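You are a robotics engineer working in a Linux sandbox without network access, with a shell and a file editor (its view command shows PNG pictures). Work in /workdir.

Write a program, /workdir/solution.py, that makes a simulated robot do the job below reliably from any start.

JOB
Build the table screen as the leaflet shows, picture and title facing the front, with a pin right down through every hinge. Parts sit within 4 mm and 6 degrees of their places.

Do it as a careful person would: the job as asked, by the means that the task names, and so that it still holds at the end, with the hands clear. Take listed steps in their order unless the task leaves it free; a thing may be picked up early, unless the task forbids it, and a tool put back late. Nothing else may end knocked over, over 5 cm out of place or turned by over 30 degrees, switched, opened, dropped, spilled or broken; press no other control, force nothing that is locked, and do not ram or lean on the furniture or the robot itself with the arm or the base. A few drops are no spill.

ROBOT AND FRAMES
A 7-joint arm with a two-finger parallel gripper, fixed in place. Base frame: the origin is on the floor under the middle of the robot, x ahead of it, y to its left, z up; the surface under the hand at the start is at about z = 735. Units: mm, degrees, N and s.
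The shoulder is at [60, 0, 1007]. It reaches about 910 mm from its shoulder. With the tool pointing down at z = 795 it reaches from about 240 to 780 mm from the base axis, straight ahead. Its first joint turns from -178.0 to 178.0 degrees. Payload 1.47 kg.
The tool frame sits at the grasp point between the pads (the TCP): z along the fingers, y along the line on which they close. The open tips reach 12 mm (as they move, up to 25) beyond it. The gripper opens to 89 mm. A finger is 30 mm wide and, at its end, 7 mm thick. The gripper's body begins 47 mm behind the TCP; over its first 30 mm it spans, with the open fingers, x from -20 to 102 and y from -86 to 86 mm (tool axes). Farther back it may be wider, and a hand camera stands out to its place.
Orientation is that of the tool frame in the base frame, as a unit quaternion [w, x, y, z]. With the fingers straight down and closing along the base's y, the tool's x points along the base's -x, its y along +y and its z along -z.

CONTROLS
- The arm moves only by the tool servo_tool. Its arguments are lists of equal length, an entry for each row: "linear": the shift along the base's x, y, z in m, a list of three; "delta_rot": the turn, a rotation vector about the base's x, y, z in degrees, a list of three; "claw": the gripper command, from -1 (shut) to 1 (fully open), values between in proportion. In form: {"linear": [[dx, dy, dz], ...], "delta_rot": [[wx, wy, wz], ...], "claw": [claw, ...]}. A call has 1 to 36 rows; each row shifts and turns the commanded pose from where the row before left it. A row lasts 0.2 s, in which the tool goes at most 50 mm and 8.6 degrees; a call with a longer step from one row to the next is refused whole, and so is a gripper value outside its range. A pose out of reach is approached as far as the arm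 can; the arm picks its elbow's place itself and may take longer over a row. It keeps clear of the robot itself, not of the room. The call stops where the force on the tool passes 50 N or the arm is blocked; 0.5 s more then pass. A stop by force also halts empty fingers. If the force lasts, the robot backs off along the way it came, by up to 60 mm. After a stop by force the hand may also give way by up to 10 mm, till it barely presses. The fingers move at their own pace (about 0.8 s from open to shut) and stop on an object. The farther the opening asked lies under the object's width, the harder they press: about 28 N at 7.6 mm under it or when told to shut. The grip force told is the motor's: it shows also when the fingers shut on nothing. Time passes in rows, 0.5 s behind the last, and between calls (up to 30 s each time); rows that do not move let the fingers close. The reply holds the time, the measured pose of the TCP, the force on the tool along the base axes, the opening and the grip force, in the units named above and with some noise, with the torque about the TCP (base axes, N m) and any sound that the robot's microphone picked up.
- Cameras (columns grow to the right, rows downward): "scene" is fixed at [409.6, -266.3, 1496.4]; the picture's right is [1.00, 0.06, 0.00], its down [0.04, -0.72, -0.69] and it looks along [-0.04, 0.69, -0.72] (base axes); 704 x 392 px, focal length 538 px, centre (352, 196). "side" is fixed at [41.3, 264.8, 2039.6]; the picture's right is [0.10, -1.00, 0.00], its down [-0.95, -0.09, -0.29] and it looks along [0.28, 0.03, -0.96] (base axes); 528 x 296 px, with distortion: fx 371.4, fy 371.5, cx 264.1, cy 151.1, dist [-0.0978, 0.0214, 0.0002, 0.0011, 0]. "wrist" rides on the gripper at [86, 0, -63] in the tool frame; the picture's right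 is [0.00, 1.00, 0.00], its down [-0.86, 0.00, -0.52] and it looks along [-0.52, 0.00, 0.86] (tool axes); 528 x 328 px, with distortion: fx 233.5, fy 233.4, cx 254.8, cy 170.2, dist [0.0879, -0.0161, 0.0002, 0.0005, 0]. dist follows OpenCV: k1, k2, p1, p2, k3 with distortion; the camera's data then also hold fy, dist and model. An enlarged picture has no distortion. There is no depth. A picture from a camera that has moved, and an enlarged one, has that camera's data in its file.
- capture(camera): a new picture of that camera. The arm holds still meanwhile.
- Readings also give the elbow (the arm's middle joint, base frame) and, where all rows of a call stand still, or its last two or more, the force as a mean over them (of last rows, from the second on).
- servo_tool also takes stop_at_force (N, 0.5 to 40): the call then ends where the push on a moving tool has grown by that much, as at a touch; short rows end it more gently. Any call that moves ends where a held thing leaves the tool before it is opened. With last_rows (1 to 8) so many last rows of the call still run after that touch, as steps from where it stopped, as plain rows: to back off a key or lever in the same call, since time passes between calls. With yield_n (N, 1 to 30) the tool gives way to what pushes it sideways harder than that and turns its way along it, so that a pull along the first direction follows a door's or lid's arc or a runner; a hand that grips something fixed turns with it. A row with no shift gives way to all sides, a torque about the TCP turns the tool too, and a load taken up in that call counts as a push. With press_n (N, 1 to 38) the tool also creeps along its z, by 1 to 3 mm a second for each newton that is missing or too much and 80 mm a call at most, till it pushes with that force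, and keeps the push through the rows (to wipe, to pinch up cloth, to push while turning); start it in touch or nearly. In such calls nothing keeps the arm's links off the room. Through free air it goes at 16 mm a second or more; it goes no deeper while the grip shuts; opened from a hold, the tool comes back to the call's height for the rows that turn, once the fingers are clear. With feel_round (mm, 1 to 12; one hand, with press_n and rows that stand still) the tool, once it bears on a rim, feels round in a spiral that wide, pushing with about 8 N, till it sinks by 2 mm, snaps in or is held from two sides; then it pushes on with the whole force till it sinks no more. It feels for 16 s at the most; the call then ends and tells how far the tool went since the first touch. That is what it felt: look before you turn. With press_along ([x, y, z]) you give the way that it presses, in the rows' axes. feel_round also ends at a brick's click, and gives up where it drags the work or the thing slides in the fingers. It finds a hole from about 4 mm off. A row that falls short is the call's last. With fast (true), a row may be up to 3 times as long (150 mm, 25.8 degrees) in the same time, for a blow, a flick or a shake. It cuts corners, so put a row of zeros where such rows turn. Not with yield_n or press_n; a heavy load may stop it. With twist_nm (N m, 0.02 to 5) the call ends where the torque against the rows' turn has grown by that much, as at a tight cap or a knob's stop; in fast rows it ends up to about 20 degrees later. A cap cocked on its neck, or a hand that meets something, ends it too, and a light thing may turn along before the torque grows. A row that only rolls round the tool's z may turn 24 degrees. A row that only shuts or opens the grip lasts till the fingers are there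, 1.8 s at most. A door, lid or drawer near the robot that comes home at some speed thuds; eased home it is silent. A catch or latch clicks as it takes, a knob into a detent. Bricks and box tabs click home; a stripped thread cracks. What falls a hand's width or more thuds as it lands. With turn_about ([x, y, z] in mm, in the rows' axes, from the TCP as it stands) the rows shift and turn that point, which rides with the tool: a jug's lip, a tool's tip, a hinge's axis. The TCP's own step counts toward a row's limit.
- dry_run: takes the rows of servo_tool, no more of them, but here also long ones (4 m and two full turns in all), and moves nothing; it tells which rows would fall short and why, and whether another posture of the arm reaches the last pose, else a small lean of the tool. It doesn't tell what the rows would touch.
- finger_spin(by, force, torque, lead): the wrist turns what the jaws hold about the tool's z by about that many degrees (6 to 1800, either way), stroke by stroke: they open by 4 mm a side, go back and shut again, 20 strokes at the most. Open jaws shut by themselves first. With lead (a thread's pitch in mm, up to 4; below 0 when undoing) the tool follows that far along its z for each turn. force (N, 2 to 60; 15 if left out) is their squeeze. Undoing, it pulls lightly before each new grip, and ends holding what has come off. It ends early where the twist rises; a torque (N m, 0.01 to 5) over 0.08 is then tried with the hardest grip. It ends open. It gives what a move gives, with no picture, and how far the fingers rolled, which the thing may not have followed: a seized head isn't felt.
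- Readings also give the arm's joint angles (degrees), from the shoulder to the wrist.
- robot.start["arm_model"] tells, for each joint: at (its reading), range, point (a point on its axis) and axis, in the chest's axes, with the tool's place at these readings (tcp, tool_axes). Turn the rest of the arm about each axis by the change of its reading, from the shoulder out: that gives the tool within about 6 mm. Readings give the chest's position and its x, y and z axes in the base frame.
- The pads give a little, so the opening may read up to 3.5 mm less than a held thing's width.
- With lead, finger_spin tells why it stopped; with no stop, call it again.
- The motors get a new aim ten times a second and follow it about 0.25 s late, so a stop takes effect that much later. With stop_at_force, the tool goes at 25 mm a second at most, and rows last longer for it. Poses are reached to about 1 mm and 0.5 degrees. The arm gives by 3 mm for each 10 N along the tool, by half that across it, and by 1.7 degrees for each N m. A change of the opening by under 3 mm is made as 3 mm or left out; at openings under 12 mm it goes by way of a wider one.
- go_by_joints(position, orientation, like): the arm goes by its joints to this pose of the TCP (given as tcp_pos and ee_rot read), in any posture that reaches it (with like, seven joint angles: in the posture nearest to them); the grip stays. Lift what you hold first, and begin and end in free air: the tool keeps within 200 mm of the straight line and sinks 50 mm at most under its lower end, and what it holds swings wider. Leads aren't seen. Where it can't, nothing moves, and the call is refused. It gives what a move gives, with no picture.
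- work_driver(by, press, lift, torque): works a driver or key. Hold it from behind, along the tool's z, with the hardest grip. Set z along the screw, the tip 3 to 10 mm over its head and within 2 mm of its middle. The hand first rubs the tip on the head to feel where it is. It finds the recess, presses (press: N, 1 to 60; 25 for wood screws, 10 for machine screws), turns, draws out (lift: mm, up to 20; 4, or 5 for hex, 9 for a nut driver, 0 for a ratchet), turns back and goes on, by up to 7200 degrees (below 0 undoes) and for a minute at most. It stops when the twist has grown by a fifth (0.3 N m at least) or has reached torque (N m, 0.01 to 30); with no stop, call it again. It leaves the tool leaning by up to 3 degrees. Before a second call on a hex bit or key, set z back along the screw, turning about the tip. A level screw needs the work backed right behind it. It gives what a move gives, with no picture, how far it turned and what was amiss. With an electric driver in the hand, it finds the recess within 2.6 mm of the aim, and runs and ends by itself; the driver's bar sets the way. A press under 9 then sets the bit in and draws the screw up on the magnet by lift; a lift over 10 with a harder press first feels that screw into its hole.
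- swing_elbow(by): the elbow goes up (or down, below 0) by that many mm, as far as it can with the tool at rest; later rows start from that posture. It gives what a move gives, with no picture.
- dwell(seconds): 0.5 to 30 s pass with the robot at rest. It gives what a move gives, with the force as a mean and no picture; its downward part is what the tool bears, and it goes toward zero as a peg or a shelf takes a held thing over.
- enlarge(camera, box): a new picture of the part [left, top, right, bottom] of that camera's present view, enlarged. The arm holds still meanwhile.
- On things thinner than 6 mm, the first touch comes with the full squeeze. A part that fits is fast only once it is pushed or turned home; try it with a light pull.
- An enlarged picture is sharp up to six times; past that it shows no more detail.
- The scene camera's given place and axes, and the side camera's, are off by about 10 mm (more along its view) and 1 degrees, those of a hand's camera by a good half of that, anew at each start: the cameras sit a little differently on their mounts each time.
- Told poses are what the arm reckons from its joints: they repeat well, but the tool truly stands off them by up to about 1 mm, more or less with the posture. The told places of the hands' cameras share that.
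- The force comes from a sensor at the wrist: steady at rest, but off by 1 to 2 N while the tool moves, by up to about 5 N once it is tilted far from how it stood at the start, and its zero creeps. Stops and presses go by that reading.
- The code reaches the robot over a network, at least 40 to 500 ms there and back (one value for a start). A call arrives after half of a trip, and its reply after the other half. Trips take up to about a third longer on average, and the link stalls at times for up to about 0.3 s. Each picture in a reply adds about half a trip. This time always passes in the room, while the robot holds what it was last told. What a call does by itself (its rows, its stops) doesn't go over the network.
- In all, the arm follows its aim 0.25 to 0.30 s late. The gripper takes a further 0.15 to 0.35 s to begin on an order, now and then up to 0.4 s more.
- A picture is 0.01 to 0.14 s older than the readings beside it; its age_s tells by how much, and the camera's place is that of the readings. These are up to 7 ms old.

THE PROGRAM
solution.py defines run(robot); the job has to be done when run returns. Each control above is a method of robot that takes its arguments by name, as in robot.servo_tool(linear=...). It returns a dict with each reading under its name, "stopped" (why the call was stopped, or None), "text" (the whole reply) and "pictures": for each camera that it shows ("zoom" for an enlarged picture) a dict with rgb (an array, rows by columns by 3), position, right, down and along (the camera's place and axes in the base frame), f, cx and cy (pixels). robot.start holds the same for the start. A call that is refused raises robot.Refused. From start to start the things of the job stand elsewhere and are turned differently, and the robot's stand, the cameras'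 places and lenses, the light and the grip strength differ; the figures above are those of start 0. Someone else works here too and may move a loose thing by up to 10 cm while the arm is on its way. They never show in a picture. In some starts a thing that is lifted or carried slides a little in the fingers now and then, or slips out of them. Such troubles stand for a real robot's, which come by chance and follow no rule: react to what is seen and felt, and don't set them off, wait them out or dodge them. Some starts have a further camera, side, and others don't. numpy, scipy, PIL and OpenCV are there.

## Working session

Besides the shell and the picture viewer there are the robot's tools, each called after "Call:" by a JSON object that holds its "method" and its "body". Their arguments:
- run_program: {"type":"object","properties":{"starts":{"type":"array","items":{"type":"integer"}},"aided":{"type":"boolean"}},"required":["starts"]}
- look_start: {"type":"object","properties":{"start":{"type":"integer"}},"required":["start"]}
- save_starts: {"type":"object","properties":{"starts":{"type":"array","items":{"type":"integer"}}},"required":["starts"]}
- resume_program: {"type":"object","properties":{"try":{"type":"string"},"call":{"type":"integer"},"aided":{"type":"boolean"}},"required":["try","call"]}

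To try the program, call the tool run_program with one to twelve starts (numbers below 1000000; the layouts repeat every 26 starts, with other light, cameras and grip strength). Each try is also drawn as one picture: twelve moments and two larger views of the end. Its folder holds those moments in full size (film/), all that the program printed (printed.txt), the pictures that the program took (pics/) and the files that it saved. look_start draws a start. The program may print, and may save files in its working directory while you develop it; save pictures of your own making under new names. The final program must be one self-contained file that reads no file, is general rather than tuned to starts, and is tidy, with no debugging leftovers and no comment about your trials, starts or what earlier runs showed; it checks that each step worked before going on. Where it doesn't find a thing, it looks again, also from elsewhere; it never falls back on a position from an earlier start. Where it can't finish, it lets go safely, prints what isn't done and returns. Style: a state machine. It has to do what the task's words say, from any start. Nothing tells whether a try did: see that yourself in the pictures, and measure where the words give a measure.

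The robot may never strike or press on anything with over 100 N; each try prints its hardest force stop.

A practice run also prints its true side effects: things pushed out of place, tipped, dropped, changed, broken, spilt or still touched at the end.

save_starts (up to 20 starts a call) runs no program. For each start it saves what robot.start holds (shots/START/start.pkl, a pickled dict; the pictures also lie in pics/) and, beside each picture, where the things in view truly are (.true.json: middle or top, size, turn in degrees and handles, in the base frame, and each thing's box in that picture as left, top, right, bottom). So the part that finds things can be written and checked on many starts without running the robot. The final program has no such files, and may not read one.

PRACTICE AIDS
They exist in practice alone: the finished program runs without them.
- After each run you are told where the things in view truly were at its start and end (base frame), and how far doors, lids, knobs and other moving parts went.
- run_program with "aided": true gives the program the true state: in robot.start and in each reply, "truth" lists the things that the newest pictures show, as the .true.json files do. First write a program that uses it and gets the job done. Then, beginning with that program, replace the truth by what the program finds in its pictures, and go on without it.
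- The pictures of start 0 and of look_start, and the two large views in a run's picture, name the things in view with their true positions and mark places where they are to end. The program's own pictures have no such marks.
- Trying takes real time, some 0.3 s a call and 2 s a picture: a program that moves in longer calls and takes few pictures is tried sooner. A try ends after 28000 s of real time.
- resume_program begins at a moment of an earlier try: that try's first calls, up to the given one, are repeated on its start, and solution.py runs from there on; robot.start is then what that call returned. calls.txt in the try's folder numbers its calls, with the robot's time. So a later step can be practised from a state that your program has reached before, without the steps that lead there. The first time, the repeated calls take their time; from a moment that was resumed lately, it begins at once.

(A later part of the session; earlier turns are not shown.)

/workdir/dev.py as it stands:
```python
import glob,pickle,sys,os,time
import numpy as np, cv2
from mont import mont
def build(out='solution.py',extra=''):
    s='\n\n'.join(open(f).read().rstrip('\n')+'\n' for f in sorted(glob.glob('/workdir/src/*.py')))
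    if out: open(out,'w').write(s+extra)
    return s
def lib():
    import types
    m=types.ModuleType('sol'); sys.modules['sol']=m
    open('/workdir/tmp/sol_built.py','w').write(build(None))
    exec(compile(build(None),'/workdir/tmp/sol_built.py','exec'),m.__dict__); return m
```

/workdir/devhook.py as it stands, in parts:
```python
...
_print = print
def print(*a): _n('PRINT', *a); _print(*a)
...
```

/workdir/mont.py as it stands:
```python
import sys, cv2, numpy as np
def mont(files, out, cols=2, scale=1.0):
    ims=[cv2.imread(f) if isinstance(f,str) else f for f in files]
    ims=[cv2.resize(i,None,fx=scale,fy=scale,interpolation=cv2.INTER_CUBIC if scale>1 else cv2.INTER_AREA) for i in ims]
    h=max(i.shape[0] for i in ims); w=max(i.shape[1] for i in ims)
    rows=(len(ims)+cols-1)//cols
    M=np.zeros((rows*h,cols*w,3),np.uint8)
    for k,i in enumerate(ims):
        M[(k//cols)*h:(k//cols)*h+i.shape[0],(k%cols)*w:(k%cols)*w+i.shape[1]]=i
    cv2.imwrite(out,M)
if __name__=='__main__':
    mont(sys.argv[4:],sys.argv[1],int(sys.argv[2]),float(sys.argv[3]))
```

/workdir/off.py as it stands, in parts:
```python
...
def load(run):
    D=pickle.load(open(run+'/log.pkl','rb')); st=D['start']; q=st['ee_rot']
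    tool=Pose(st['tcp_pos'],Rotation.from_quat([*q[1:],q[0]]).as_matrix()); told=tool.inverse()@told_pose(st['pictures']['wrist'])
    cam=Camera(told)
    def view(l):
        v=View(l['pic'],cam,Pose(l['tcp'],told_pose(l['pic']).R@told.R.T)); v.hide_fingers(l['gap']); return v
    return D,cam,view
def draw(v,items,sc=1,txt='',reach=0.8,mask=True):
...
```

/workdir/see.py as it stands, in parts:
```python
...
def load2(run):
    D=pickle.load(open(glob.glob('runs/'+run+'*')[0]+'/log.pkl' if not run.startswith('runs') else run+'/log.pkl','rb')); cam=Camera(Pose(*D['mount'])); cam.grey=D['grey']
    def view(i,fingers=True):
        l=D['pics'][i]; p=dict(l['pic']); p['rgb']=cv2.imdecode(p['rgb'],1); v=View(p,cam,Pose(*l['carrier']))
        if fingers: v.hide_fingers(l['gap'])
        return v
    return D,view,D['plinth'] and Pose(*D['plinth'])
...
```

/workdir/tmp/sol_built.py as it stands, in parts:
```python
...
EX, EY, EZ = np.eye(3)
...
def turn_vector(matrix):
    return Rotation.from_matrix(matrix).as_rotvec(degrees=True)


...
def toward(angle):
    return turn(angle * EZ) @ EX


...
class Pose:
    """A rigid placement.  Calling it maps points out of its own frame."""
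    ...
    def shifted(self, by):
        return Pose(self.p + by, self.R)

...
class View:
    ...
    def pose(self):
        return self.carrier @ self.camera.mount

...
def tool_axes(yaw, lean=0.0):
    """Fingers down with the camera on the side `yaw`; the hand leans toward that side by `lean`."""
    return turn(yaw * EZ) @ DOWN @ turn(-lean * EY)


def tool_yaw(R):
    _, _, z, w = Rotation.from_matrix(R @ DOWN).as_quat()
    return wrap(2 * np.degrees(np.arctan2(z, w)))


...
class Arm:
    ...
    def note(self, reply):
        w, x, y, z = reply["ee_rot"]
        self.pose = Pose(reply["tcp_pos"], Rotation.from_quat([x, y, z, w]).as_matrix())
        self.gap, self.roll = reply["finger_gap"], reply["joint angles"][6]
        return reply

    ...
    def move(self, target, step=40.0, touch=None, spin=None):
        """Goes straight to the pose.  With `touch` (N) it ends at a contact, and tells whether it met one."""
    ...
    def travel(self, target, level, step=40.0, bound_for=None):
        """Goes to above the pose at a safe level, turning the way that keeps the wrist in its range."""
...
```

```bash
cd /workdir && cat src/60_job.py; cat devhook.py mk.py ed.py summ.py see.py
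```

```text
# ---------------------------------------------------------------- the job

SURFACE = 735.0     # about the height of the table
TOUCH = 7.0         # N


class Job:
    """A state machine: each state is a method that returns the next one."""

    def __init__(self, robot):
        self.robot, self.arm = robot, Arm(robot)
        self.leaves = [Leaf(i) for i in range(6)]
        self.parts = self.leaves + [Pin(j) for j in range(5)] + [Title()]
        self.part = self.plinth = None
        self.views, self.surveys, self.troubles, self.inspections = [], 0, 0, 0

    def run(self):
        state = self.find_plinth
        while state:
            try:
                state = state()
            except (Trouble, self.robot.Refused) as trouble:
                self.troubles += 1
                print(f"{state.__name__}: {trouble}")
                state = self.give_up if self.troubles > 12 and state != self.give_up else self.recover if state != self.give_up else None
        undone = [part.name for part in self.parts if not part.placed]
        print("Not done: " + ", ".join(undone) if undone else "The screen is built.")

    # ---- helpers

    def level(self, above_sockets):
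        return self.plinth.p[2] + above_sockets

    @property
    def free_level(self):
        """At this height of the TCP the empty hand clears the parts."""
        return self.level(155)

    def carry_level(self, part):
        return self.level(130) + (self.arm.aim.R @ -part.grip.p)[2] + part.foot

    def view_from(self, point, yaw, lean, distance, radius, level=None):
        level = level or self.free_level
        self.arm.travel(self.arm.stance(point, yaw, lean, distance), level)
        return self.arm.look(point, radius)

    def holding(self):
        return self.part is not None and self.arm.opening == 0 and abs(self.arm.gap - self.part.thickness) < 3

    # ---- finding the plinth

    def slab_candidates(self, views):
        spots = grid(span(800, 12), span(800, 12), [SURFACE + 30])
        spots = spots[abs(np.hypot(*spots[:, :2].T) - 525) < 275]
        attitudes = [turn(yaw * EZ) for yaw in np.arange(0, 180, 7.5)]
        found = []
        for view in views:
            pixels = view.project(spots)
            dark = view.read(view.map("shade"), pixels) * view.read(view.clear, pixels) > 0.3
            found += candidates(SLAB, [view], spots[dark], attitudes, 2, 100)
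        return [pose for score, pose in sorted(found, key=lambda pair: -pair[0]) if score > 0.45][:4]

    def find_plinth(self):
        arm, high = self.arm, SURFACE + 330
        views = [View(picture, Camera(told_pose(picture))) for picture in self.robot.start["pictures"].values()]
        for bearing in (None, 0, 45, 90, -45, -90):
            if bearing is not None:
                spot = 520 * toward(bearing) + SURFACE * EZ
                views = [self.view_from(spot, bearing + 90, -15, 430, 400, high)]
            for guess in self.slab_candidates(views):
                guess = guess.shifted(12 * EZ)
                if wrap(guess.yaw - heading(guess.p)) < 0:
                    guess = guess.nudged(np.r_[0, 0, 0, 0, 0, 180])
                view = self.view_from(guess.p, guess.yaw + 30, -10, 380, 190, high)
                _, pose = max((settle(PLINTH, [view], guess.nudged(np.r_[0, 0, 0, 0, 0, flip]), (20, 20, 15, 0, 0, 5))
                               for flip in (0, 180)), key=lambda pair: pair[0])
                agreement, pose = fit(PLINTH, [view], pose, (9, 9, 9, 1, 1, 2))
                if agreement > 0.6:
                    self.plinth = pose
                    return self.calibrate
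        print("The plinth is nowhere to be seen.")
        return None

    def calibrate(self):
        sightings = []
        for x, yaw, lean, distance in ((0, 180, -25, 300), (0, 180, 10, 260), (-100, 150, 0, 240), (-90, 90, -25, 260),
                                       (90, 90, -25, 260), (100, 30, 0, 240), (0, 0, 10, 260), (0, 0, -25, 300),
                                       (-80, -25, 0, 240), (0, -40, 0, 400)):
            view = self.view_from(self.plinth((x, 0, 0)), self.plinth.yaw + yaw, lean, distance, 0.37 * distance)
            _, pose = settle(PLINTH, [view], self.plinth, (12, 12, 10, 0, 0, 1.5))
            agreement, pose = fit(PLINTH, [view], pose, (9, 9, 9, 1, 1, 2))
            if agreement > 0.6:
                sightings.append((view, pose))
        if len(sightings) < 7:
            raise Trouble("too few clear views of the plinth")
        agreement, self.plinth = calibrate(self.arm.camera, sightings)
        if agreement < 0.6:
            raise Trouble("the views of the plinth disagree")
        return self.survey

    # ---- finding the parts

    def survey(self):
        """Takes pictures of the whole board, each time from other places."""
        rounds = (((-290, -80, -70, 10), (-110, -130, -70, 10), (110, -130, -70, 10), (290, -80, -80, 10)),
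                  ((280, -50, 0, -15), (90, -90, 30, -15), (-90, -90, 150, -15), (-280, -50, 180, -15)))
        self.arm.rise(self.free_level)
        self.arm.grip(FULL_GAP)
        self.views = [self.view_from(self.plinth((x, y, 10)), self.plinth.yaw + yaw, lean, 360, 160)
                      for x, y, yaw, lean in rounds[self.surveys % len(rounds)]]
        self.surveys += 1
        return self.choose

    def spots(self, material, height):
        """Places at that height over the board where the pictures show the material."""
        points = []
        for view in self.views:
            rows, columns = np.nonzero((view.map(material) > 0.5) & (view.clear > 0))
            points.append(view.on_level(np.c_[columns, rows], self.level(BOARD_LEVEL + height)))
        local = self.plinth.inverse()(np.vstack(points))
        local = local[(abs(local[:, 0]) < 560) & (abs(local[:, 1] + 100) < 240)]
        cells = np.unique((local[:, :2] / 4).round(), axis=0) * 4
        return self.plinth(np.c_[cells, np.full(len(cells), BOARD_LEVEL + height)])

    def whereabouts(self, part):
        """Likely poses of the part in the last survey, the likeliest first."""
        spots = self.spots(part.material, part.stands_at + part.shape.middle[2])
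        spots = spots[(abs(self.plinth.inverse()(spots)[:, :2]) > (175, 50)).any(1)]
        attitudes = [self.plinth.R @ turn(yaw * EZ) for yaw in part.yaws]
        found = candidates(part.shape, self.views, spots, attitudes, 8, 20)
        return [pose for score, pose in found if score > 0.3]

    def examine(self, part, guess):
        """Looks at a standing part from close by.  Gives its pose, or None where it isn't there."""
        shape, middle = part.shape, guess(part.shape.middle)
        view = self.view_from(middle, guess.yaw + part.sight, 0, 230, shape.radius + 20)
        results = []
        for flip in (0, 180)[:1 + shape.flat]:
            start = guess.nudged(np.r_[0, 0, 0, 0, 0, flip])
            score, pose = settle(shape, [view], start, (5, 5, 0, 0, 0, 8 * shape.flat))
            agreement, pose = fit(shape, [view], pose, part.free, (5, 2.5, 1.2, 0.8))
            results.append((min(score + 0.1, agreement) > 0.62, score + agreement, pose))
        good, _, pose = max(results, key=lambda result: result[:2])
        return pose if good else None

    def choose(self):
        self.part = next((part for part in self.parts if not part.placed), None)
        if self.part is None:
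            return self.inspect
        self.part.tries += 1
        if self.part.tries > 6:
            return self.give_up
        return self.align_hinge if isinstance(self.part, Pin) else self.locate

    def locate(self):
        part = self.part
        self.arm.rise(self.free_level)
        self.arm.grip(max(part.opening, 60))
        for guess in self.whereabouts(part)[:3]:
            part.pose = self.examine(part, guess)
            if part.pose:
                return self.pick
            self.forget(part, guess)
        return self.survey

    def forget(self, part, pose):
        """Blots a part that is no longer there out of the survey."""
        for view in self.views:
            view.hide_shape(part.shape, pose)

    # ---- moving a part

    def pick(self):
        arm, part = self.arm, self.part
        upright, seat = Pose(part.pose.p, turn(part.pose.yaw * EZ)), self.plinth @ part.seat
        grasps = [part.grasp(lean) for lean in part.leans]
        grasp = next((g for g in grasps if all(in_reach((at @ g).shifted(45 * EZ)) for at in (upright, seat))), None)
        if grasp is None:
            raise Trouble(f"the {part.name} is out of reach")
        target = upright @ grasp
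        arm.opening = part.opening
        arm.travel(target.shifted(45 * EZ), self.free_level, bound_for=seat.p)
        arm.move(target.shifted(45 * EZ))
        if arm.move(target, 3, TOUCH):
            raise Trouble(f"the fingers met something over the {part.name}")
        arm.grip(0)
        self.forget(part, part.pose)
        if not self.holding():
            raise Trouble(f"the fingers missed the {part.name}")
        part.grip = grasp.inverse()
        arm.move(target.shifted((part.foot + 20) * EZ), 10)
        return self.carry

    def hold_at(self, pose, step, touch=None):
        """Moves the held part to the pose.  Tells whether it met something."""
        met = self.arm.move(pose @ self.part.grip.inverse(), step, touch)
        if not self.holding():
            raise Trouble(f"the {self.part.name} slipped out")
        return met

    def hover(self, seat):
        return seat @ Pose(self.part.aside + (self.part.depth + self.part.clearance) * EZ)

    def carry(self):
        arm, part = self.arm, self.part
        hover = self.hover(self.plinth @ part.seat)
        target = hover @ part.grip.inverse()
        arm.rise(self.carry_level(part), 25)
        if isinstance(part, Title):
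            arm.move(drawn_in(at_level(target, self.carry_level(part))), 30)
        else:
            arm.travel(target, self.carry_level(part), 30)
        self.hold_at(hover, 5, TOUCH)
        return self.insert

    def measure(self):
        """Sees how the part sits in the fingers, and gives its seat as seen from here."""
        arm, part = self.arm, self.part
        held = arm.pose @ part.grip
        view = arm.look(arm.pose(part.in_hand[0]), part.in_hand[1], fingers=False)
        if not isinstance(part, Leaf):
            view.hide_fingers(arm.gap)
        pivot = part.grip.inverse()((0, 0, 10))
        agreement, pose = max((fit(part.held_shape, [view], held.shifted(-slide * EZ), part.loose, (2.5, 1.2, 0.6), pivot)
                               for slide in part.slides), key=lambda pair: round(pair[0], 1))
        if agreement > 0.5:
            held, part.grip = pose, view.carrier.inverse() @ pose
        view.hide_fingers(arm.gap)
        view.hide_shape(part.shape, held)
        if isinstance(part, Pin):
            leaf = self.leaves[part.index + 1]
            agreement, pose = fit(leaf.shape, [view], leaf.pose, (1, 1, 0.05, 0.5, 0.05, 0.3), (2, 1, 0.6))
            return Pose((pose if agreement > 0.4 else leaf.pose)((-KNUCKLE_X, 0, LEAF_HEIGHT)), self.plinth.R)
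        if isinstance(part, Title):
            return self.plinth @ part.seat
        for leaf in self.leaves:
            if leaf.placed:
                view.hide_shape(leaf.shape, leaf.pose)
        agreement, plinth = fit(PLINTH, [view], self.plinth, (1, 1, 0.05, 0.01, 0.01, 0.03), (2, 1, 0.8))
        return (plinth if agreement > 0.6 else self.plinth) @ part.seat

    def insert(self):
        arm, part = self.arm, self.part
        for x, y in part.probes:
            seat = self.measure()
            self.hold_at(seat @ Pose(part.aside * (1, 0, 0) + (x, y, part.depth + 6)), 3, TOUCH)
            self.hold_at(seat @ Pose((x, y, part.depth + 4)), 2, TOUCH)
            self.hold_at(seat @ Pose((x, y, -3)), 1.2 if part.depth < 20 else 2.5, TOUCH)
            if (arm.pose @ part.grip).p[2] - seat.p[2] < 3.5:
                return self.release
            self.hold_at(seat @ Pose((x, y, part.depth + 8)), 5)
            self.hold_at(self.hover(seat), 5)
        return self.give_up

    def release(self):
        arm, part = self.arm, self.part
        if isinstance(part, Leaf):
            arm.grip(13, 5)
        else:
            arm.grip(part.opening)
        arm.move(arm.aim.shifted(45 * EZ), 12)
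        part.grip = None
        return self.check

    # ---- checking

    def seen_in_seat(self, part):
        """Looks at the part's seat.  Gives how far off the part is there, in mm, or None where it isn't there."""
        seat, shape = self.plinth @ part.seat, part.shape
        self.arm.opening = max(part.opening, 60)
        view = self.view_from(seat(shape.middle), seat.yaw + part.sight, 0, 230, shape.radius + 20)
        spread = (1, 1, 1, 3, 0.5, 1) if shape.flat else (2, 2, 1, 0.01, 0.01, 0.01)
        starts = [seat.nudged(np.r_[0, 0, 0, lean, 0, 0]) for lean in ((0, -4.5, 4.5) if shape.flat else (0,))]
        agreement, part.pose = max((fit(shape, [view], start, spread) for start in starts), key=lambda pair: pair[0])
        if agreement < 0.45:
            return None
        return float(np.linalg.norm(part.pose(shape.middle) - seat(shape.middle)))

    def straighten(self, leaf):
        """A leaf has play in its socket; fingers that close round it without gripping set it upright."""
        arm = self.arm
        target = self.plinth @ leaf.seat @ leaf.grasp(0)
        arm.opening = 34
        arm.travel(target.shifted(45 * EZ), self.free_level)
        if not arm.move(target.shifted(12 * EZ), 3, TOUCH):
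            arm.grip(8, 4)
            arm.grip(13, 4)
        arm.move(target.shifted(45 * EZ), 12)

    def stands_right(self, part):
        off = self.seen_in_seat(part)
        for _ in range(3):
            if not isinstance(part, Leaf) or off is None or part.pose.tilt < 1.5:
                break
            self.straighten(part)
            off = self.seen_in_seat(part)
        return off is not None and off < 3

    def check(self):
        self.part.placed = self.stands_right(self.part)
        return self.choose if self.part.placed else self.survey

    def align_hinge(self):
        for leaf in self.leaves[self.part.index + bool(self.part.index):self.part.index + 2]:
            if not self.stands_right(leaf):
                leaf.placed = False
                return self.survey
        return self.locate

    def inspect(self):
        self.arm.travel(self.arm.stance(self.plinth((0, 0, 50)), self.plinth.yaw - 50, 10, 350), self.free_level)
        self.arm.look(self.plinth((0, 0, 50)), 150)
        return None

    # ---- when things go wrong

    def recover(self):
        if self.plinth is None or not self.views:
            return self.find_plinth
        if self.holding():
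            return self.carry
        self.arm.grip(max(self.arm.gap, 30))
        return self.survey

    def give_up(self):
        self.arm.rise(self.free_level + 80)
        return None


def run(robot):
    Job(robot).run()


# ======== development hooks ========
import pickle as _pk, sys as _sys, traceback as _tb
np.set_printoptions(precision=1, suppress=True, linewidth=220)
_D = dict(pics=[], fits=[], truth=None, t=0, job=None)
_notes = []
def _n(*a): _notes.append('%6.1f ' % _D['t'] + ' '.join(str(x) for x in a))
class _Proxy:
    def __init__(s, r): s._r = r; s.start = r.start; s.Refused = r.Refused
    def __getattr__(s, name):
        f = getattr(s._r, name)
        def g(**kw):
            r = f(**kw); _D['t'] = r.get('t', _D['t'])
            if r.get('truth') is not None and r.get('pictures'): _D['truth'] = r['truth']
            if r.get('pictures'): _D['lastpic'] = list(r['pictures'].values())[0]
            std = ('t','tcp_pos','ee_rot','contact_force','moment','finger_gap','gripper_force','joint angles','elbow',"joints allow a turn about the tool's z of",'chest position','chest axes')
            extra = [l[:150] for l in r['text'].split('\n') if l.split(':')[0] not in std and 'mean' not in l and 'changed by as much' not in l and not r.get('pictures')]
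            if extra: _n('   TEXT', extra, r.get('joint angles'))
            return r
        return g
def _wrap(cls, name, after):
    f = getattr(cls, name)
    def g(self, *a, **k):
        r = f(self, *a, **k); after(self, r, *a, **k); return r
    g.__name__ = name; setattr(cls, name, g)
def _rel(a, b): d = a.inverse() @ b; return np.r_[d.p, turn_vector(d.R)]
def _ps(p): return (p.p, p.R)
def _look(arm, v, *a, **k):
    j = _D['job']; p = dict(_D['lastpic']); p['rgb'] = cv2.imencode('.png', p['rgb'])[1]
    v.id = len(_D['pics'])
    _D['pics'].append(dict(pic=p, carrier=_ps(v.carrier), gap=arm.gap, t=_D['t'], truth=_D['truth'], tag=_sys._getframe(2).f_code.co_name.replace('view_from', _sys._getframe(3).f_code.co_name) + ' ' + (j.part.name if j.part else ''), fits=[]))
_wrap(Arm, 'look', _look)
_fit0, _settle0 = fit, settle
def fit(shape, views, pose, *a, **k):
    q, p = _fit0(shape, views, pose, *a, **k)
    for v in views:
        if hasattr(v, 'id'): _D['pics'][v.id]['fits'].append((q, _ps(p), [(c.points, c.signal, c.facing) for c in shape.pieces]))
    _D['fits'].append('%.2f' % q); return q, p
def settle(*a, **k):
    q, p = _settle0(*a, **k); _D['fits'].append('s%.2f' % q); return q, p
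def _q(): s = ' '.join(_D['fits'][-24:]); _D['fits'] = []; return '#%d [%s]' % (len(_D['pics']) - 1, s)
def _tr(j, part, pose):
    T = [t for t in _D['truth'] or [] if t['name'].split()[0] in (part.name.split()[0], 'hinge' if part.name[:3] == 'pin' else '')]
    if not T or pose is None: return ''
    c = {'purple': (4.5, 0, 56), 'red': (-4.5, 0, 56), 'pin': (0, 0, -32), 'title': (0, 0, 12.4)}.get(part.name.split()[0], (0, 0, 56))
    t = min(T, key=lambda t: np.linalg.norm(pose(c) - t['centre'])); return 'TRUE %s tilt %s' % (pose.inverse()(t['centre']) - c, t.get('tilt'))
_wrap(Job, 'find_plinth', lambda j, r: _n('plinth', _q(), j.plinth and j.plinth.p))
_wrap(Job, 'calibrate', lambda j, r: _n('cal', _q(), j.plinth.p, round(j.plinth.yaw, 2), 'he', _rel(j.arm.told_mount, j.arm.camera.mount)))
_wrap(Job, 'survey', lambda j, r: _n('survey', _q()))
_wrap(Job, 'examine', lambda j, r, part, guess, *a, **k: _n('examine', part.name, _q(), j.plinth.inverse()(guess.p), r and _rel(j.plinth, r), _tr(j, part, r)))
_wrap(Job, 'pick', lambda j, r: _D.update(grip0=j.part.grip))
_wrap(Job, 'measure', lambda j, r, *a, **k: _n('   measure', _q(), 'slid', _rel(_D['grip0'], j.part.grip), 'seat', _rel(j.plinth @ j.part.seat, r)[:3], _tr(j, j.part, j.arm.pose @ j.part.grip)))
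_wrap(Job, 'hold_at', lambda j, r, pose, *a, **k: r and _n('   touch at', _rel(j.plinth @ j.part.seat, j.arm.pose @ j.part.grip)[:3]))
_wrap(Job, 'seen_in_seat', lambda j, r, part, *a, **k: _n('   seen', part.name, _q(), r and round(r, 1), _rel(j.plinth @ part.seat, part.pose), _tr(j, part, part.pose)))
_wrap(Job, 'straighten', lambda j, r, leaf: _n('   STRAIGHTENED', leaf.name))
_cand0 = candidates
def candidates(shape, *a):
    r = _cand0(shape, *a); _D['fits'].append('c' + ','.join('%.2f' % s for s, p in r)); return r
_print = print
def print(*a): _n('PRINT', *a); _print(*a)
def run(robot):
    j = _D['job'] = Job(_Proxy(robot))
    try: j.run()
    except Exception: _n(_tb.format_exc()); raise
    finally:
        open('notes.txt', 'w').write('\n'.join(_notes) + '\n'); c = j.arm.camera
        _pk.dump(dict(pics=_D['pics'], mount=_ps(c.mount), grey=c.grey, plinth=j.plinth and _ps(j.plinth)), open('log.pkl', 'wb'))
import sys,dev
dev.build('solution.py',open('devhook.py').read()+''.join(open(f).read() for f in sys.argv[2:]) if sys.argv[1]=='dev' else '')
compile(open('solution.py').read(),'s','exec')
def sub(f,a,b,n=1):
    s=open(f).read(); assert a in s,(f,a[:60]); open(f,'w').write(s.replace(a,b) if n==0 else s.replace(a,b,n))
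def between(f,a,b,new):
    s=open(f).read(); i=s.index(a); j=s.index(b,i+1) if b else len(s); open(f,'w').write(s[:i]+new+s[j:])
G,SH,V,A,P,J=['src/'+x for x in ('10_geometry.py','20_shapes.py','30_vision.py','40_arm.py','50_parts.py','60_job.py')]
import sys,glob,re,numpy as np
np.set_printoptions(precision=2,suppress=True,linewidth=200)
arr=lambda s:np.array([float(x) for x in s.split()])
S={}
for d in sorted(sum([glob.glob('runs/'+a+'*') for a in sys.argv[1:]],[])):
    try: L=open(d+'/notes.txt').read().split('\n')
    except: continue
    print('==',d); part=''; last=''
    for l in L:
        A=re.findall(r'\[([-0-9. e+]*)\]',re.sub(r'#\d+ \[[^\]]*\]','',l)); show=False; w=l.split()
        if len(w)<2: continue
        k=w[1]
        try:
            if k=='examine': part=w[2]; show='None' in l; kind='leaf' if w[3]=='leaf' else part
            if k=='examine' and 'TRUE' in l: S.setdefault('exam '+kind,[]).append(arr(A[-1]))
            if k=='measure':
                sl=arr(A[0]); show=abs(sl).max()>2 or last=='measure'; S.setdefault('slid '+kind+('R' if part=='red' else ''),[]).append(np.r_[sl,arr(A[1])])
                if 'TRUE' in l: S.setdefault('held '+kind+('R' if part=='red' else ''),[]).append(arr(A[-1]))
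            if k=='touch': show=abs(arr(A[0])[2])>2.5; S.setdefault('touch '+kind,[]).append(arr(A[0]))
            if k=='seen': show='None' in l or float(re.search(r'\] (\S+) \[',l).group(1))>2
            if k=='cal': S.setdefault('yaw',[]).append([float(re.search(r'\] (\S+) he',l).group(1))])
        except Exception as e: show=True
        if k not in('examine','measure','touch','seen','cal','plinth') and not(k=='survey' and not part) and 'is built' not in l: show=True
        if k!='touch': last=k
        if show: print(re.sub(r'\s+',' ',re.sub(r'(#\d+) \[[^\]]*\]',r'\1',l) if k!='examine' else l)[:210])
if '-s' in sys.argv:
    for k,r in S.items(): r=np.array(r); print(k,len(r),np.median(r,0),'sd',1.48*np.median(abs(r-np.median(r,0)),0))
from off import *
def load2(run):
    D=pickle.load(open(glob.glob('runs/'+run+'*')[0]+'/log.pkl' if not run.startswith('runs') else run+'/log.pkl','rb')); cam=Camera(Pose(*D['mount'])); cam.grey=D['grey']
    def view(i,fingers=True):
        l=D['pics'][i]; p=dict(l['pic']); p['rgb']=cv2.imdecode(p['rgb'],1); v=View(p,cam,Pose(*l['carrier']))
        if fingers: v.hide_fingers(l['gap'])
        return v
    return D,view,D['plinth'] and Pose(*D['plinth'])
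if __name__=='__main__':
    D,view,pl=load2(sys.argv[1]); ims=[]; sc=float(sys.argv[4]) if len(sys.argv)>4 else 1
    for i in eval(sys.argv[2]):
        l=D['pics'][i]; best={}
        for q,p,pcs in l['fits']:
            k=len(pcs),pcs[0][0].sum()
            if q>best.get(k,(-1,))[0]: best[k]=(q,Shape([Piece(*c) for c in pcs],[],EZ,1),Pose(*p))
        ims.append(draw(view(i,False),[b[1:] for b in best.values()] if len(sys.argv)<6 else [],sc,f"{i} {l['tag']}",mask=False))
    mont(ims,'tmp/a.png',int(sys.argv[3]))
```

```bash
cd /workdir && ls runs | tail -20; grep -h "^ *[0-9.]* cal" runs/01[12]*/notes.txt | sed 's/#[0-9]* \[[^]]*\]//' ; python3 summ.py 012_start9 | head -30 | cut -c1-230; python3 - <<'E'
import pickle,json,glob
import numpy as np
np.set_printoptions(precision=1,suppress=True,linewidth=200)
for s in range(16):
    try:
        st=pickle.load(open(f'shots/{s}/start.pkl','rb'))
    except Exception as e: print(s,e); continue
    T=json.load(open(glob.glob(f'shots/{s}/pics/*scene*.true.json')[0]))
    T=T if isinstance(T,list) else T.get('things',T)
    d={t['name']:t for t in T}
    pl=[t for t in T if 'plinth' in t['name']]
    print(s,st['tcp_pos'],st['joint angles'],[(t['name'],t.get('centre'),t.get('yaw',t.get('turn'))) for t in pl][:1])
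print(st['arm_model'])
E
```

```text
001_start0
004_start0
005_start0
006_start0
007_start0
008_start0
009_start1
010_start2
010_start3
010_start4
010_start5
010_start6
010_start7
011_start0
012_start10
012_start4
012_start5
012_start6
012_start8
012_start9
  33.7 cal  [489.3 415.3 776.9] -45.02 he [ 5.6 -3.6  2.9 -0.5 -0.8  0.3]
  36.4 cal  [524.1 380.  777.2] -45.0 he [ 3.2 -3.6  7.1 -0.5 -0.   0.3]
  33.7 cal  [525.1 451.1 777. ] -45.03 he [-6.3 -5.2 -5.1 -0.  -0.2 -0.4]
  36.1 cal  [489.6 345.  776.7] -45.0 he [ 0.2 -1.3 10.8  0.   0.3 -0.2]
  38.4 cal  [524.4 380.4 776.6] -44.91 he [ 5.7 -1.8 -2.  -0.4  0.1 -0.4]
  34.6 cal  [524.7 380.2 776.9] -45.08 he [-3.8  3.  -2.9 -0.3  0.1  0.4]
== runs/012_start9
 47.3 TEXT ["out of reach, approached as far as the arm can: row 13 (row 13: the arm would meet the robot's body; short by 6.0 mm and 5.0 degrees)"] [176.1, 31.2, -121.0, 124.5, 22.9, 67.5, -149.0]
 47.3 PRINT survey: the arm fell short of its aim
 48.4 TEXT ["out of reach, approached as far as the arm can: row 1 (row 1: the arm would meet the robot's body; short by 23.0 mm and 0.0 degrees)"] [176.1, 31.4, -121.3, 124.1, 22.8, 68.1, -149.0]
 48.4 PRINT find_plinth: the arm fell short of its aim
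 49.5 TEXT ["out of reach, approached as far as the arm can: row 1 (row 1: the arm would meet the robot's body; short by 25.0 mm and 0.0 degrees)"] [176.0, 31.3, -121.2, 124.0, 22.8, 68.1, -149.0]
 49.5 PRINT find_plinth: the arm fell short of its aim
 50.7 TEXT ["out of reach, approached as far as the arm can: row 1 (row 1: the arm would meet the robot's body; short by 25.0 mm and 0.0 degrees)"] [176.0, 31.3, -121.2, 124.0, 22.8, 68.1, -149.0]
 50.7 PRINT find_plinth: the arm fell short of its aim
 51.8 TEXT ["out of reach, approached as far as the arm can: row 1 (row 1: the arm would meet the robot's body; short by 25.0 mm and 0.0 degrees)"] [176.0, 31.3, -121.2, 124.0, 22.8, 68.1, -149.0]
 51.8 PRINT find_plinth: the arm fell short of its aim
 53.0 TEXT ["out of reach, approached as far as the arm can: row 1 (row 1: the arm would meet the robot's body; short by 25.0 mm and 0.0 degrees)"] [176.0, 31.3, -121.2, 124.0, 22.8, 68.1, -149.0]
 53.0 PRINT find_plinth: the arm fell short of its aim
 54.1 TEXT ["out of reach, approached as far as the arm can: row 1 (row 1: the arm would meet the robot's body; short by 25.0 mm and 0.0 degrees)"] [176.0, 31.3, -121.2, 124.0, 22.8, 68.1, -149.0]
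 54.1 PRINT find_plinth: the arm fell short of its aim
 55.2 TEXT ["out of reach, approached as far as the arm can: row 1 (row 1: the arm would meet the robot's body; short by 25.0 mm and 0.0 degrees)"] [176.0, 31.3, -121.2, 124.0, 22.8, 68.1, -149.0]
 55.2 PRINT find_plinth: the arm fell short of its aim
 56.4 TEXT ["out of reach, approached as far as the arm can: row 1 (row 1: the arm would meet the robot's body; short by 25.0 mm and 0.0 degrees)"] [176.0, 31.3, -121.2, 124.0, 22.8, 68.1, -149.0]
 56.4 PRINT find_plinth: the arm fell short of its aim
 57.5 TEXT ["out of reach, approached as far as the arm can: row 1 (row 1: the arm would meet the robot's body; short by 25.0 mm and 0.0 degrees)"] [176.0, 31.3, -121.2, 124.0, 22.8, 68.1, -149.0]
 57.5 PRINT find_plinth: the arm fell short of its aim
 58.6 TEXT ["out of reach, approached as far as the arm can: row 1 (row 1: the arm would meet the robot's body; short by 25.0 mm and 0.0 degrees)"] [176.0, 31.3, -121.2, 124.0, 22.8, 68.1, -149.0]
 58.6 PRINT find_plinth: the arm fell short of its aim
 59.8 TEXT ["out of reach, approached as far as the arm can: row 1 (row 1: the arm would meet the robot's body; short by 25.0 mm and 0.0 degrees)"] [176.0, 31.3, -121.2, 124.0, 22.8, 68.1, -149.0]
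 59.8 PRINT find_plinth: the arm fell short of its aim
 60.9 TEXT ["out of reach, approached as far as the arm can: row 1 (row 1: the arm would meet the robot's body; short by 25.0 mm and 0.0 degrees)"] [176.0, 31.3, -121.2, 124.0, 22.8, 68.1, -149.0]
 60.9 PRINT find_plinth: the arm fell short of its aim
 60.9 PRINT Not done: purple leaf, blue leaf, teal leaf, green leaf, orange leaf, red leaf, pin 1, pin 2, pin 3, pin 4, pin 5, title plate
0 [373.7, 357.4, 1019.2] [46.5, -0.5, 2.2, 108.8, 0.0, 71.6, -131.3] [('slate plinth', [489.0, 416.0, 762.0], -45.0)]
1 [16.2, 417.5, 998.5] [96.0, -10.6, 0.0, 123.1, 0.0, 67.5, -84.0] []
2 [117.7, 476.9, 988.6] [82.9, 1.2, 0.2, 112.0, 0.1, 66.8, -96.9] [('slate plinth', [489.0, 416.0, 762.0], -45.0)]
3 [414.6, 205.7, 1065.5] [65.4, -16.0, -30.5, 114.7, -8.2, 79.2, -142.6] [('slate plinth', [454.0, 451.0, 762.0], -45.0)]
4 [63.4, 359.4, 1007.6] [87.5, -22.7, 1.7, 132.5, 0.7, 70.3, -91.3] []
5 [275.4, 432.1, 1042.9] [60.8, 0.6, 2.8, 103.7, -0.1, 75.6, -116.4] [('slate plinth', [525.0, 451.0, 762.0], -45.0)]
6 [425.8, 301.9, 1095.1] [39.0, -0.6, 0.5, 96.6, 0.0, 84.0, -140.5] [('slate plinth', [489.0, 345.0, 762.0], -45.0)]
7 [400.7, 298.3, 1068.6] [41.2, -5.2, 0.0, 106.0, 0.0, 79.2, -138.8] [('slate plinth', [489.0, 416.0, 762.0], -45.0)]
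8 [394.2, 360.1, 1066.4] [45.8, 2.4, 1.4, 97.8, -0.1, 79.8, -132.8] [('slate plinth', [525.0, 380.0, 762.0], -45.0)]
9 [392.8, 108.8, 1074.0] [71.4, -34.8, -38.8, 122.4, -21.0, 86.3, -140.7] [('slate plinth', [525.0, 380.0, 762.0], -45.0)]
10 [460.6, 43.4, 1036.6] [89.4, -43.8, -60.9, 118.1, -37.2, 87.6, -141.0] [('slate plinth', [454.0, 380.0, 762.0], -45.0)]
11 [460.8, 39.0, 992.7] [88.7, -45.2, -64.5, 124.1, -40.4, 81.8, -140.3] []
12 [301.5, 417.5, 1008.3] [56.5, 1.1, 3.5, 108.8, -0.1, 70.1, -119.9] [('slate plinth', [489.0, 416.0, 762.0], -45.0)]
13 [306.9, 358.1, 1076.7] [54.1, -8.6, 1.2, 108.2, 0.2, 80.3, -124.8] [('slate plinth', [419.0, 416.0, 762.0], -45.0)]
14 [460.6, 44.2, 1035.8] [89.5, -43.8, -60.9, 118.2, -37.3, 87.5, -140.8] [('slate plinth', [560.0, 345.0, 762.0], -45.0)]
15 [401.5, 352.0, 1075.3] [44.3, 2.3, 1.6, 96.5, 0.0, 81.3, -134.1] [('slate plinth', [525.0, 451.0, 762.0], -45.0)]
{'at': [44.33, 2.29, 1.57, 96.48, -0.04, 81.27, -134.15], 'range': [[-175.0, 175.0], [-116.0, 118.0], [-175.0, 175.0], [-3.0, 181.0], [-175.0, 175.0], [-95.0, 178.0], [-175.0, 175.0]], 'point': [[60.0, 0.0, 0.0], [60.0, 0.0, 0.0], [68.4, 8.2, 292.8], [104.9, 45.8, 290.7], [348.7, 297.4, 315.1], [348.7, 297.4, 315.1], [401.5, 351.9, 218.0]], 'axis': [[0.0, 0.0, 1.0], [-0.6988, 0.7153, 0.0], [0.0285, 0.0279, 0.9992], [-0.7181, 0.6959, 0.0011], [0.6877, 0.7098, -0.1524], [-0.7182, 0.6958, 0.0003], [-0.0007, -0.0003, -1.0]], 'slides': [False, False, False, False, False, False, False], 'tcp': [401.4, 351.9, 68.2], 'tool_axes': [[-1.0, -0.0009, 0.0007], [-0.0009, 1.0, -0.0003], [-0.0007, -0.0003, -1.0]]}
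```

```bash
cd /workdir && cat > x_posture.py <<'E'

def run(robot):
    arm = Arm(robot)
    def show(tag, r=None):
        r = r or arm.note(robot.dwell(seconds=0.5))
        _print(tag, 't%.1f' % r['t'], np.array(r['joint angles']), np.array(r['elbow']), np.array(r['tcp_pos']), 'yaw %.1f' % tool_yaw(arm.pose.R))
    def P(rad, r, z, j7, lean=0): return Pose(np.r_[60, 0, z] + r * toward(rad), tool_axes(rad - j7, lean))
    def gj(p, like):
        x, y, z, w = Rotation.from_matrix(p.R).as_quat()
        try:
            r = arm.note(robot.go_by_joints(position=p.p.tolist(), orientation=[w, x, y, z], like=like)); arm.aim = p
            show('gj', r); _print('   err', arm.pose.p - p.p, turn_vector(arm.pose.R @ p.R.T), [l for l in r['text'].split('\n')][-3:])
        except robot.Refused as e: _print('refused', e)
    show('start')
    for tag, p in (('a', P(10, 420, 1040, -90)), ('b', P(10, 420, 1040, 0)), ('c', P(45, 420, 1000, 90)), ('d', P(45, 420, 1000, 130)), ('e', P(45, 420, 1000, 150)),
                   ('f', P(45, 420, 1000, 178)), ('g', P(45, 420, 1000, 90)), ('h', P(45, 300, 1000, 0)), ('i', P(45, 300, 1000, 130)), ('j', P(45, 300, 1000, 178))):
        try: arm.travel(p, 950)
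        except Trouble as e: _print('trouble', e)
        show(tag)
    for by in (50, 100):
        try: show('swing', arm.note(robot.swing_elbow(by=by)))
        except robot.Refused as e: _print('refused', e)
    gj(P(45, 420, 1000, 90), [45, 0, 0, 100, 0, 80, 90])
    gj(P(45, 420, 1000, -120), [45, 0, 0, 100, 0, 80, -120])
    gj(P(80, 600, 960, 120, 10), [80, 0, 0, 100, 0, 80, 120])
    gj(P(0, 600, 960, 120, 10), [0, 0, 0, 100, 0, 80, 120])
    gj(P(28, 420, 960, 170, 15), [28, 0, 0, 100, 0, 80, 170])
    arm.move(arm.aim.shifted(-30 * EZ)); show('down')
    arm.move(P(45, 540, 960, 180, 15)); show('over')
    gj(P(45, 420, 1000, 90), [45, 0, 0, 100, 0, 80, 90])
E
python3 mk.py dev x_posture.py
```

```text
(no output)
```

Call:
{"method": "run_program", "body": {"starts": [10], "aided": true}}

```text
start 10: the program ran to its end; ended at 79 s after 33 calls; force stops 0; side effects: none; picture: runs/013_start10/film.png
truly, at the start (base frame, mm): purple screen leaf middle [528.0, 94.0, 803.0], turned -45.0 degrees; blue screen leaf middle [175.0, 568.0, 803.0], turned -45.0 degrees; teal screen leaf middle [645.0, 98.0, 803.0], turned -45.0 degrees; green screen leaf middle [298.0, 571.0, 803.0], turned -45.0 degrees; orange screen leaf middle [171.0, 451.0, 803.0], turned -45.0 degrees; red screen leaf middle [642.0, 228.0, 803.0], turned -45.0 degrees; hinge pin middle [233.0, 357.0, 797.0], turned -45.0 degrees; hinge pin middle [260.0, 330.0, 797.0], turned -45.0 degrees; hinge pin middle [286.0, 303.0, 797.0], turned -45.0 degrees; hinge pin middle [313.0, 276.0, 797.0], turned -45.0 degrees; hinge pin middle [340.0, 250.0, 797.0], turned -45.0 degrees; title plate middle [426.0, 175.0, 759.0], turned -45.0 degrees; screen board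 middle [415.0, 342.0, 782.0], turned -45.0 degrees; slate plinth middle [454.0, 380.0, 762.0], turned -45.0 degrees
truly, at the end (base frame, mm): purple screen leaf middle [528.0, 94.0, 803.0], turned -45.0 degrees; blue screen leaf middle [175.0, 568.0, 803.0], turned -45.0 degrees; teal screen leaf middle [645.0, 98.0, 803.0], turned -45.0 degrees; green screen leaf middle [298.0, 571.0, 803.0], turned -45.0 degrees; orange screen leaf middle [171.0, 451.0, 803.0], turned -45.0 degrees; red screen leaf middle [642.0, 228.0, 803.0], turned -45.0 degrees; hinge pin middle [233.0, 357.0, 797.0], turned -45.0 degrees; hinge pin middle [260.0, 330.0, 797.0], turned -45.0 degrees; hinge pin middle [286.0, 303.0, 797.0], turned -45.0 degrees; hinge pin middle [313.0, 276.0, 797.0], turned -45.0 degrees; hinge pin middle [340.0, 250.0, 797.0], turned -45.0 degrees; title plate middle [426.0, 175.0, 759.0], turned -45.0 degrees; screen board middle [415.0, 342.0, 782.0], turned -45.0 degrees; slate plinth middle [454.0, 380.0, 762.0], turned -45.0 degrees; screen leaflet middle [648.0, 546.0, 868.0], turned -37.0 degrees
t38.0 [ 49.1 -35.3  -3.3 142.8  -2.   72.5   2. ] [ -20.7  -97.  1276.1] [ 271.9  212.2 1000.3] yaw 45.0
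i t45.3 [ 19.3 -37.9  20.5 142.5  12.9  73.9 117.1] [ -79.1  -29.  1268. ] [272.6 211.7 999.8] yaw -85.0
j t49.5 [  8.1 -41.1  29.  142.   19.1  76.  158.8] [ -99.9    3.  1258.1] [272.4 212.1 999.9] yaw -132.7
swing t50.9 [ 28.1 -36.3  13.7 142.7   8.4  73.  169.5] [ -62.   -51.1 1273. ] [272.3 212.1 999.6] yaw -132.7
swing t52.0 [ 28.  -36.3  13.8 142.7   8.4  73.  169.5] [ -63.1  -50.9 1272.9] [ 272.4  212.1 1000. ] yaw -132.7
gj t54.5 [ 39.3 -10.5   5.3 122.6   1.   67.9  89. ] [  55.     1.9 1305. ] [ 357.4  297.1 1000. ] yaw -44.9
   err [0.4 0.1 0. ] [-0.1  0.   0.1] ['elbow: [55.0, 1.9, 1305.0]', 'chest position: [-0.1, -0.2, 1007.0]', 'chest axes: [[1.0, 0.0, 0.0], [0.0, 1.0, 0.0], [0.0, 0.0, 1.0]]']
gj t59.6 [  52.6  -10.9   -7.   123.1   -1.3   67.5 -118.7] [  62.1   -6.9 1305.2] [ 356.7  297.2 1000.4] yaw 164.8
   err [-0.3  0.2  0.4] [ 0.3 -0.  -0.2] ['elbow: [62.1, -6.9, 1305.2]', 'chest position: [-0.1, -0.2, 1007.0]', 'chest axes: [[1.0, 0.0, 0.0], [0.0, 1.0, 0.0], [0.0, 0.0, 1.0]]']
gj t65.0 [ 77.3  21.9  -0.4  91.   10.1  62.8 112.7] [  94.8  154.1 1258.9] [164.  590.9 959.7] yaw -40.1
   err [-0.2  0.  -0.3] [ 0.1 -0.  -0.2] ['elbow: [94.8, 154.1, 1258.9]', 'chest position: [-0.1, -0.2, 1007.0]', 'chest axes: [[1.0, 0.0, 0.0], [0.0, 1.0, 0.0], [0.0, 0.0, 1.0]]']
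gj t67.6 [ -1.7  22.   -1.7  90.7  10.7  63.1 112.3] [ 218.    -6.  1259.1] [660.3  -0.1 960.4] yaw -120.1
   err [ 0.3 -0.1  0.4] [-0.  -0.1 -0.1] ['elbow: [218.0, -6.0, 1259.1]', 'chest position: [-0.1, -0.3, 1007.0]', 'chest axes: [[1.0, -0.0003, 0.0], [0.0003, 1.0, 0.0], [0.0, 0.0, 1.0]]']
gj t69.5 [-11.2 -23.3  36.  141.1  24.1  45.7 151.2] [ -10.1   45.1 1292.9] [430.3 197.6 959.8] yaw -142.1
   err [-0.5  0.4 -0.2] [ 0.   0.1 -0.1] ['elbow: [-10.1, 45.1, 1292.9]', 'chest position: [-0.2, -0.2, 1007.0]', 'chest axes: [[1.0, 0.0001, 0.0], [-0.0001, 1.0, 0.0], [0.0, 0.0, 1.0]]']
down t72.1 [-11.3 -20.3  37.5 144.   24.4  40.  150.9] [   5.    44.  1295.9] [430.7 197.3 930.1] yaw -142.0
over t76.3 [-64.3 -13.3 105.8 117.6  18.7  45.  167. ] [  70.    95.  1288.9] [442.1 382.  960.3] yaw -135.1
gj t79.3 [ 40.2 -10.7   4.5 123.    0.8  67.6  89.1] [  55.     1.1 1305.1] [356.7 296.8 999.4] yaw -44.8
   err [-0.3 -0.2 -0.6] [-0.  -0.1  0.2] ['elbow: [55.0, 1.1, 1305.1]', 'chest position: [-0.1, -0.2, 1007.0]', 'chest axes: [[1.0, 0.0, 0.0], [0.0, 1.0, 0.0], [0.0, 0.0, 1.0]]']
```

```bash
cd /workdir && head -12 runs/013_start10/printed.txt
```

```text
start t1.2 [  89.4  -43.8  -60.9  118.1  -37.2   87.5 -141. ] [ 104.  -185.  1236.1] [ 460.6   43.3 1036.6] yaw 179.9
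a t6.4 [ 78.  -23.9 -57.2 116.2 -20.5  78.1 -72.6] [  83.9 -100.1 1285.9] [ 474.    73.1 1039.7] yaw 100.1
b t12.0 [ 58.9 -16.5 -43.1 117.  -11.5  75.3   9.9] [  66.9  -58.  1299. ] [ 473.6   73.  1039.7] yaw 10.1
c t16.4 [ 61.8 -11.1 -15.6 122.9  -3.2  67.9  92.7] [  68.9  -12.8 1303.9] [ 357.3  296.4 1000. ] yaw -45.0
d t20.3 [ 56.9 -10.9 -11.1 122.9  -2.2  67.8 131.9] [  66.  -10. 1304.] [ 357.2  296.5 1000.3] yaw -85.1
e t23.3 [ 58.1 -10.8 -12.3 122.7  -2.4  67.8 152.1] [  67.1  -10.1 1304. ] [ 357.6  297.3 1000.1] yaw -105.2
f t26.8 [ 28.2 -11.1  15.6 122.9   3.2  67.8 175.3] [  47.     9.2 1304. ] [ 356.8  297.1 1000.4] yaw -133.0
g t32.4 [ 34.3 -10.7  10.  122.8   2.1  67.8  88.5] [  52.1    5.  1305. ] [ 356.7  297.3 1000.1] yaw -45.2
h t38.0 [ 49.1 -35.3  -3.3 142.8  -2.   72.5   2. ] [ -20.7  -97.  1276.1] [ 271.9  212.2 1000.3] yaw 45.0
i t45.3 [ 19.3 -37.9  20.5 142.5  12.9  73.9 117.1] [ -79.1  -29.  1268. ] [272.6 211.7 999.8] yaw -85.0
j t49.5 [  8.1 -41.1  29.  142.   19.1  76.  158.8] [ -99.9    3.  1258.1] [272.4 212.1 999.9] yaw -132.7
swing t50.9 [ 28.1 -36.3  13.7 142.7   8.4  73.  169.5] [ -62.   -51.1 1273. ] [272.3 212.1 999.6] yaw -132.7
```

```bash
cd /workdir && python3 - <<'E'
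from see import *
for r in ('011_start0','012_start4','012_start5','012_start6','012_start8'):
    D,view,pl=load2(r)
    print(r,[(i,l['tag']) for i,l in enumerate(D['pics']) if 'title' in l['tag'] or 'survey' in l['tag']][:14])
E
cat off.py | head -50
```

```text
011_start0 [(11, 'survey '), (12, 'survey '), (13, 'survey '), (14, 'survey '), (54, 'examine title plate'), (55, 'survey title plate'), (56, 'survey title plate'), (57, 'survey title plate'), (58, 'survey title plate'), (59, 'examine title plate'), (60, 'examine title plate'), (61, 'measure title plate'), (62, 'seen_in_seat title plate')]
012_start4 [(11, 'survey '), (12, 'survey '), (13, 'survey '), (14, 'survey '), (54, 'examine title plate'), (55, 'examine title plate'), (56, 'examine title plate'), (57, 'survey title plate'), (58, 'survey title plate'), (59, 'survey title plate'), (60, 'survey title plate'), (61, 'examine title plate'), (62, 'examine title plate'), (63, 'examine title plate')]
012_start5 [(11, 'survey '), (12, 'survey '), (13, 'survey '), (14, 'survey '), (55, 'survey pin 5'), (56, 'survey pin 5'), (57, 'survey pin 5'), (58, 'survey pin 5'), (63, 'examine title plate'), (64, 'examine title plate'), (65, 'examine title plate'), (66, 'survey title plate'), (67, 'survey title plate'), (68, 'survey title plate')]
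012_start6 [(11, 'survey '), (12, 'survey '), (13, 'survey '), (14, 'survey '), (55, 'examine title plate'), (56, 'survey title plate'), (57, 'survey title plate'), (58, 'survey title plate'), (59, 'survey title plate'), (60, 'examine title plate'), (61, 'examine title plate'), (62, 'examine title plate'), (63, 'survey title plate'), (64, 'survey title plate')]
012_start8 [(11, 'survey '), (12, 'survey '), (13, 'survey '), (14, 'survey '), (54, 'examine title plate'), (55, 'examine title plate'), (56, 'examine title plate'), (57, 'survey title plate'), (58, 'survey title plate'), (59, 'survey title plate'), (60, 'survey title plate'), (61, 'examine title plate'), (62, 'examine title plate'), (63, 'examine title plate')]
import pickle,glob,time,sys,numpy as np,cv2
import dev
from mont import mont
S=dev.lib(); from sol import *
def load(run):
    D=pickle.load(open(run+'/log.pkl','rb')); st=D['start']; q=st['ee_rot']
    tool=Pose(st['tcp_pos'],Rotation.from_quat([*q[1:],q[0]]).as_matrix()); told=tool.inverse()@told_pose(st['pictures']['wrist'])
    cam=Camera(told)
    def view(l):
        v=View(l['pic'],cam,Pose(l['tcp'],told_pose(l['pic']).R@told.R.T)); v.hide_fingers(l['gap']); return v
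    return D,cam,view
def draw(v,items,sc=1,txt='',reach=0.8,mask=True):
    im=cv2.resize(np.clip(v.rgb[:,:,::-1]-5,0,255).astype(np.uint8),None,fx=sc,fy=sc,interpolation=cv2.INTER_CUBIC)
    if mask:
        for c in cv2.findContours(1-v.clear,cv2.RETR_LIST,cv2.CHAIN_APPROX_SIMPLE)[0]: cv2.polylines(im,[(c*sc).astype(np.int32)],True,(255,128,0),1)
    for shape,pose in items:
        for pc in shape.pieces:
            if pc.facing is not None and unit(pose.inverse()(v.pose.p)-pc.points.mean(0))@pc.facing<0.08: continue
            for u in v.project(pose(outline(pc,pose,v)[0])): cv2.circle(im,tuple(int(x) for x in np.clip((u+0.5)*sc,-9,9999)),0,(0,0,255),-1)
        e=find_edges(shape,pose,v,reach)
        for u,m in zip(e.pixels,e.misses(pose)): cv2.circle(im,tuple(int(x) for x in (u+0.5)*sc),1 if sc>1.2 else 0,(0,255,0) if abs(m)<1.5 else (255,0,255),-1)
    cv2.putText(im,txt,(4,14),0,0.5,(0,255,255),1); return im
RUNS=sorted(glob.glob('runs/009_*')+glob.glob('runs/010_*'))
def true_plinth(D):
    T=D['start']['truth']; B=turn(-45*EZ)
    est=[np.array(t['centre'][:2])-(B@[x,y,0])[:2] for n,x,y in (('title',125,-110),('blue',-330,-10),('teal',335,-10),('green',-245,80),('orange',-250,-95),('purple',254.6,-95),('red',240.4,80)) for t in T if t['name'].startswith(n)]
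    return Pose(np.r_[np.mean(est,0),777]+B@[0,55,0],B)

def calibrated(run):
    D,cam,view=load(run); c=pickle.load(open('tmp/cal2.pkl','rb'))[run]; cam.mount=Pose(c[0],c[1]); cam.grey=c[2]
    return D,cam,view,Pose(c[3],c[4]),true_plinth(D)
POS=dict(purple=(250,-95),blue=(-330,-10),teal=(335,-10),green=(-245,80),orange=(-250,-95),red=(245,80))
def rel(a,b): d=a.inverse()@b; return np.r_[d.p,turn_vector(d.R)]
np.set_printoptions(precision=1,suppress=True,linewidth=200)
```

```bash
cd /workdir && python3 - <<'E'
from see import *
ims=[]
for r,ids in (('012_start4',(13,14)),('012_start6',(13,55)),('012_start8',(54,13))):
    D,view,pl=load2(r)
    for i in ids:
        v=view(i); t=pl@Pose((125,-165,-30))
        ims.append(draw(v,[],1,f'{r} {i} {v.rgb.shape}',mask=False))
mont(ims,'tmp/a.png',2)
E
```

```text
(no output)
```

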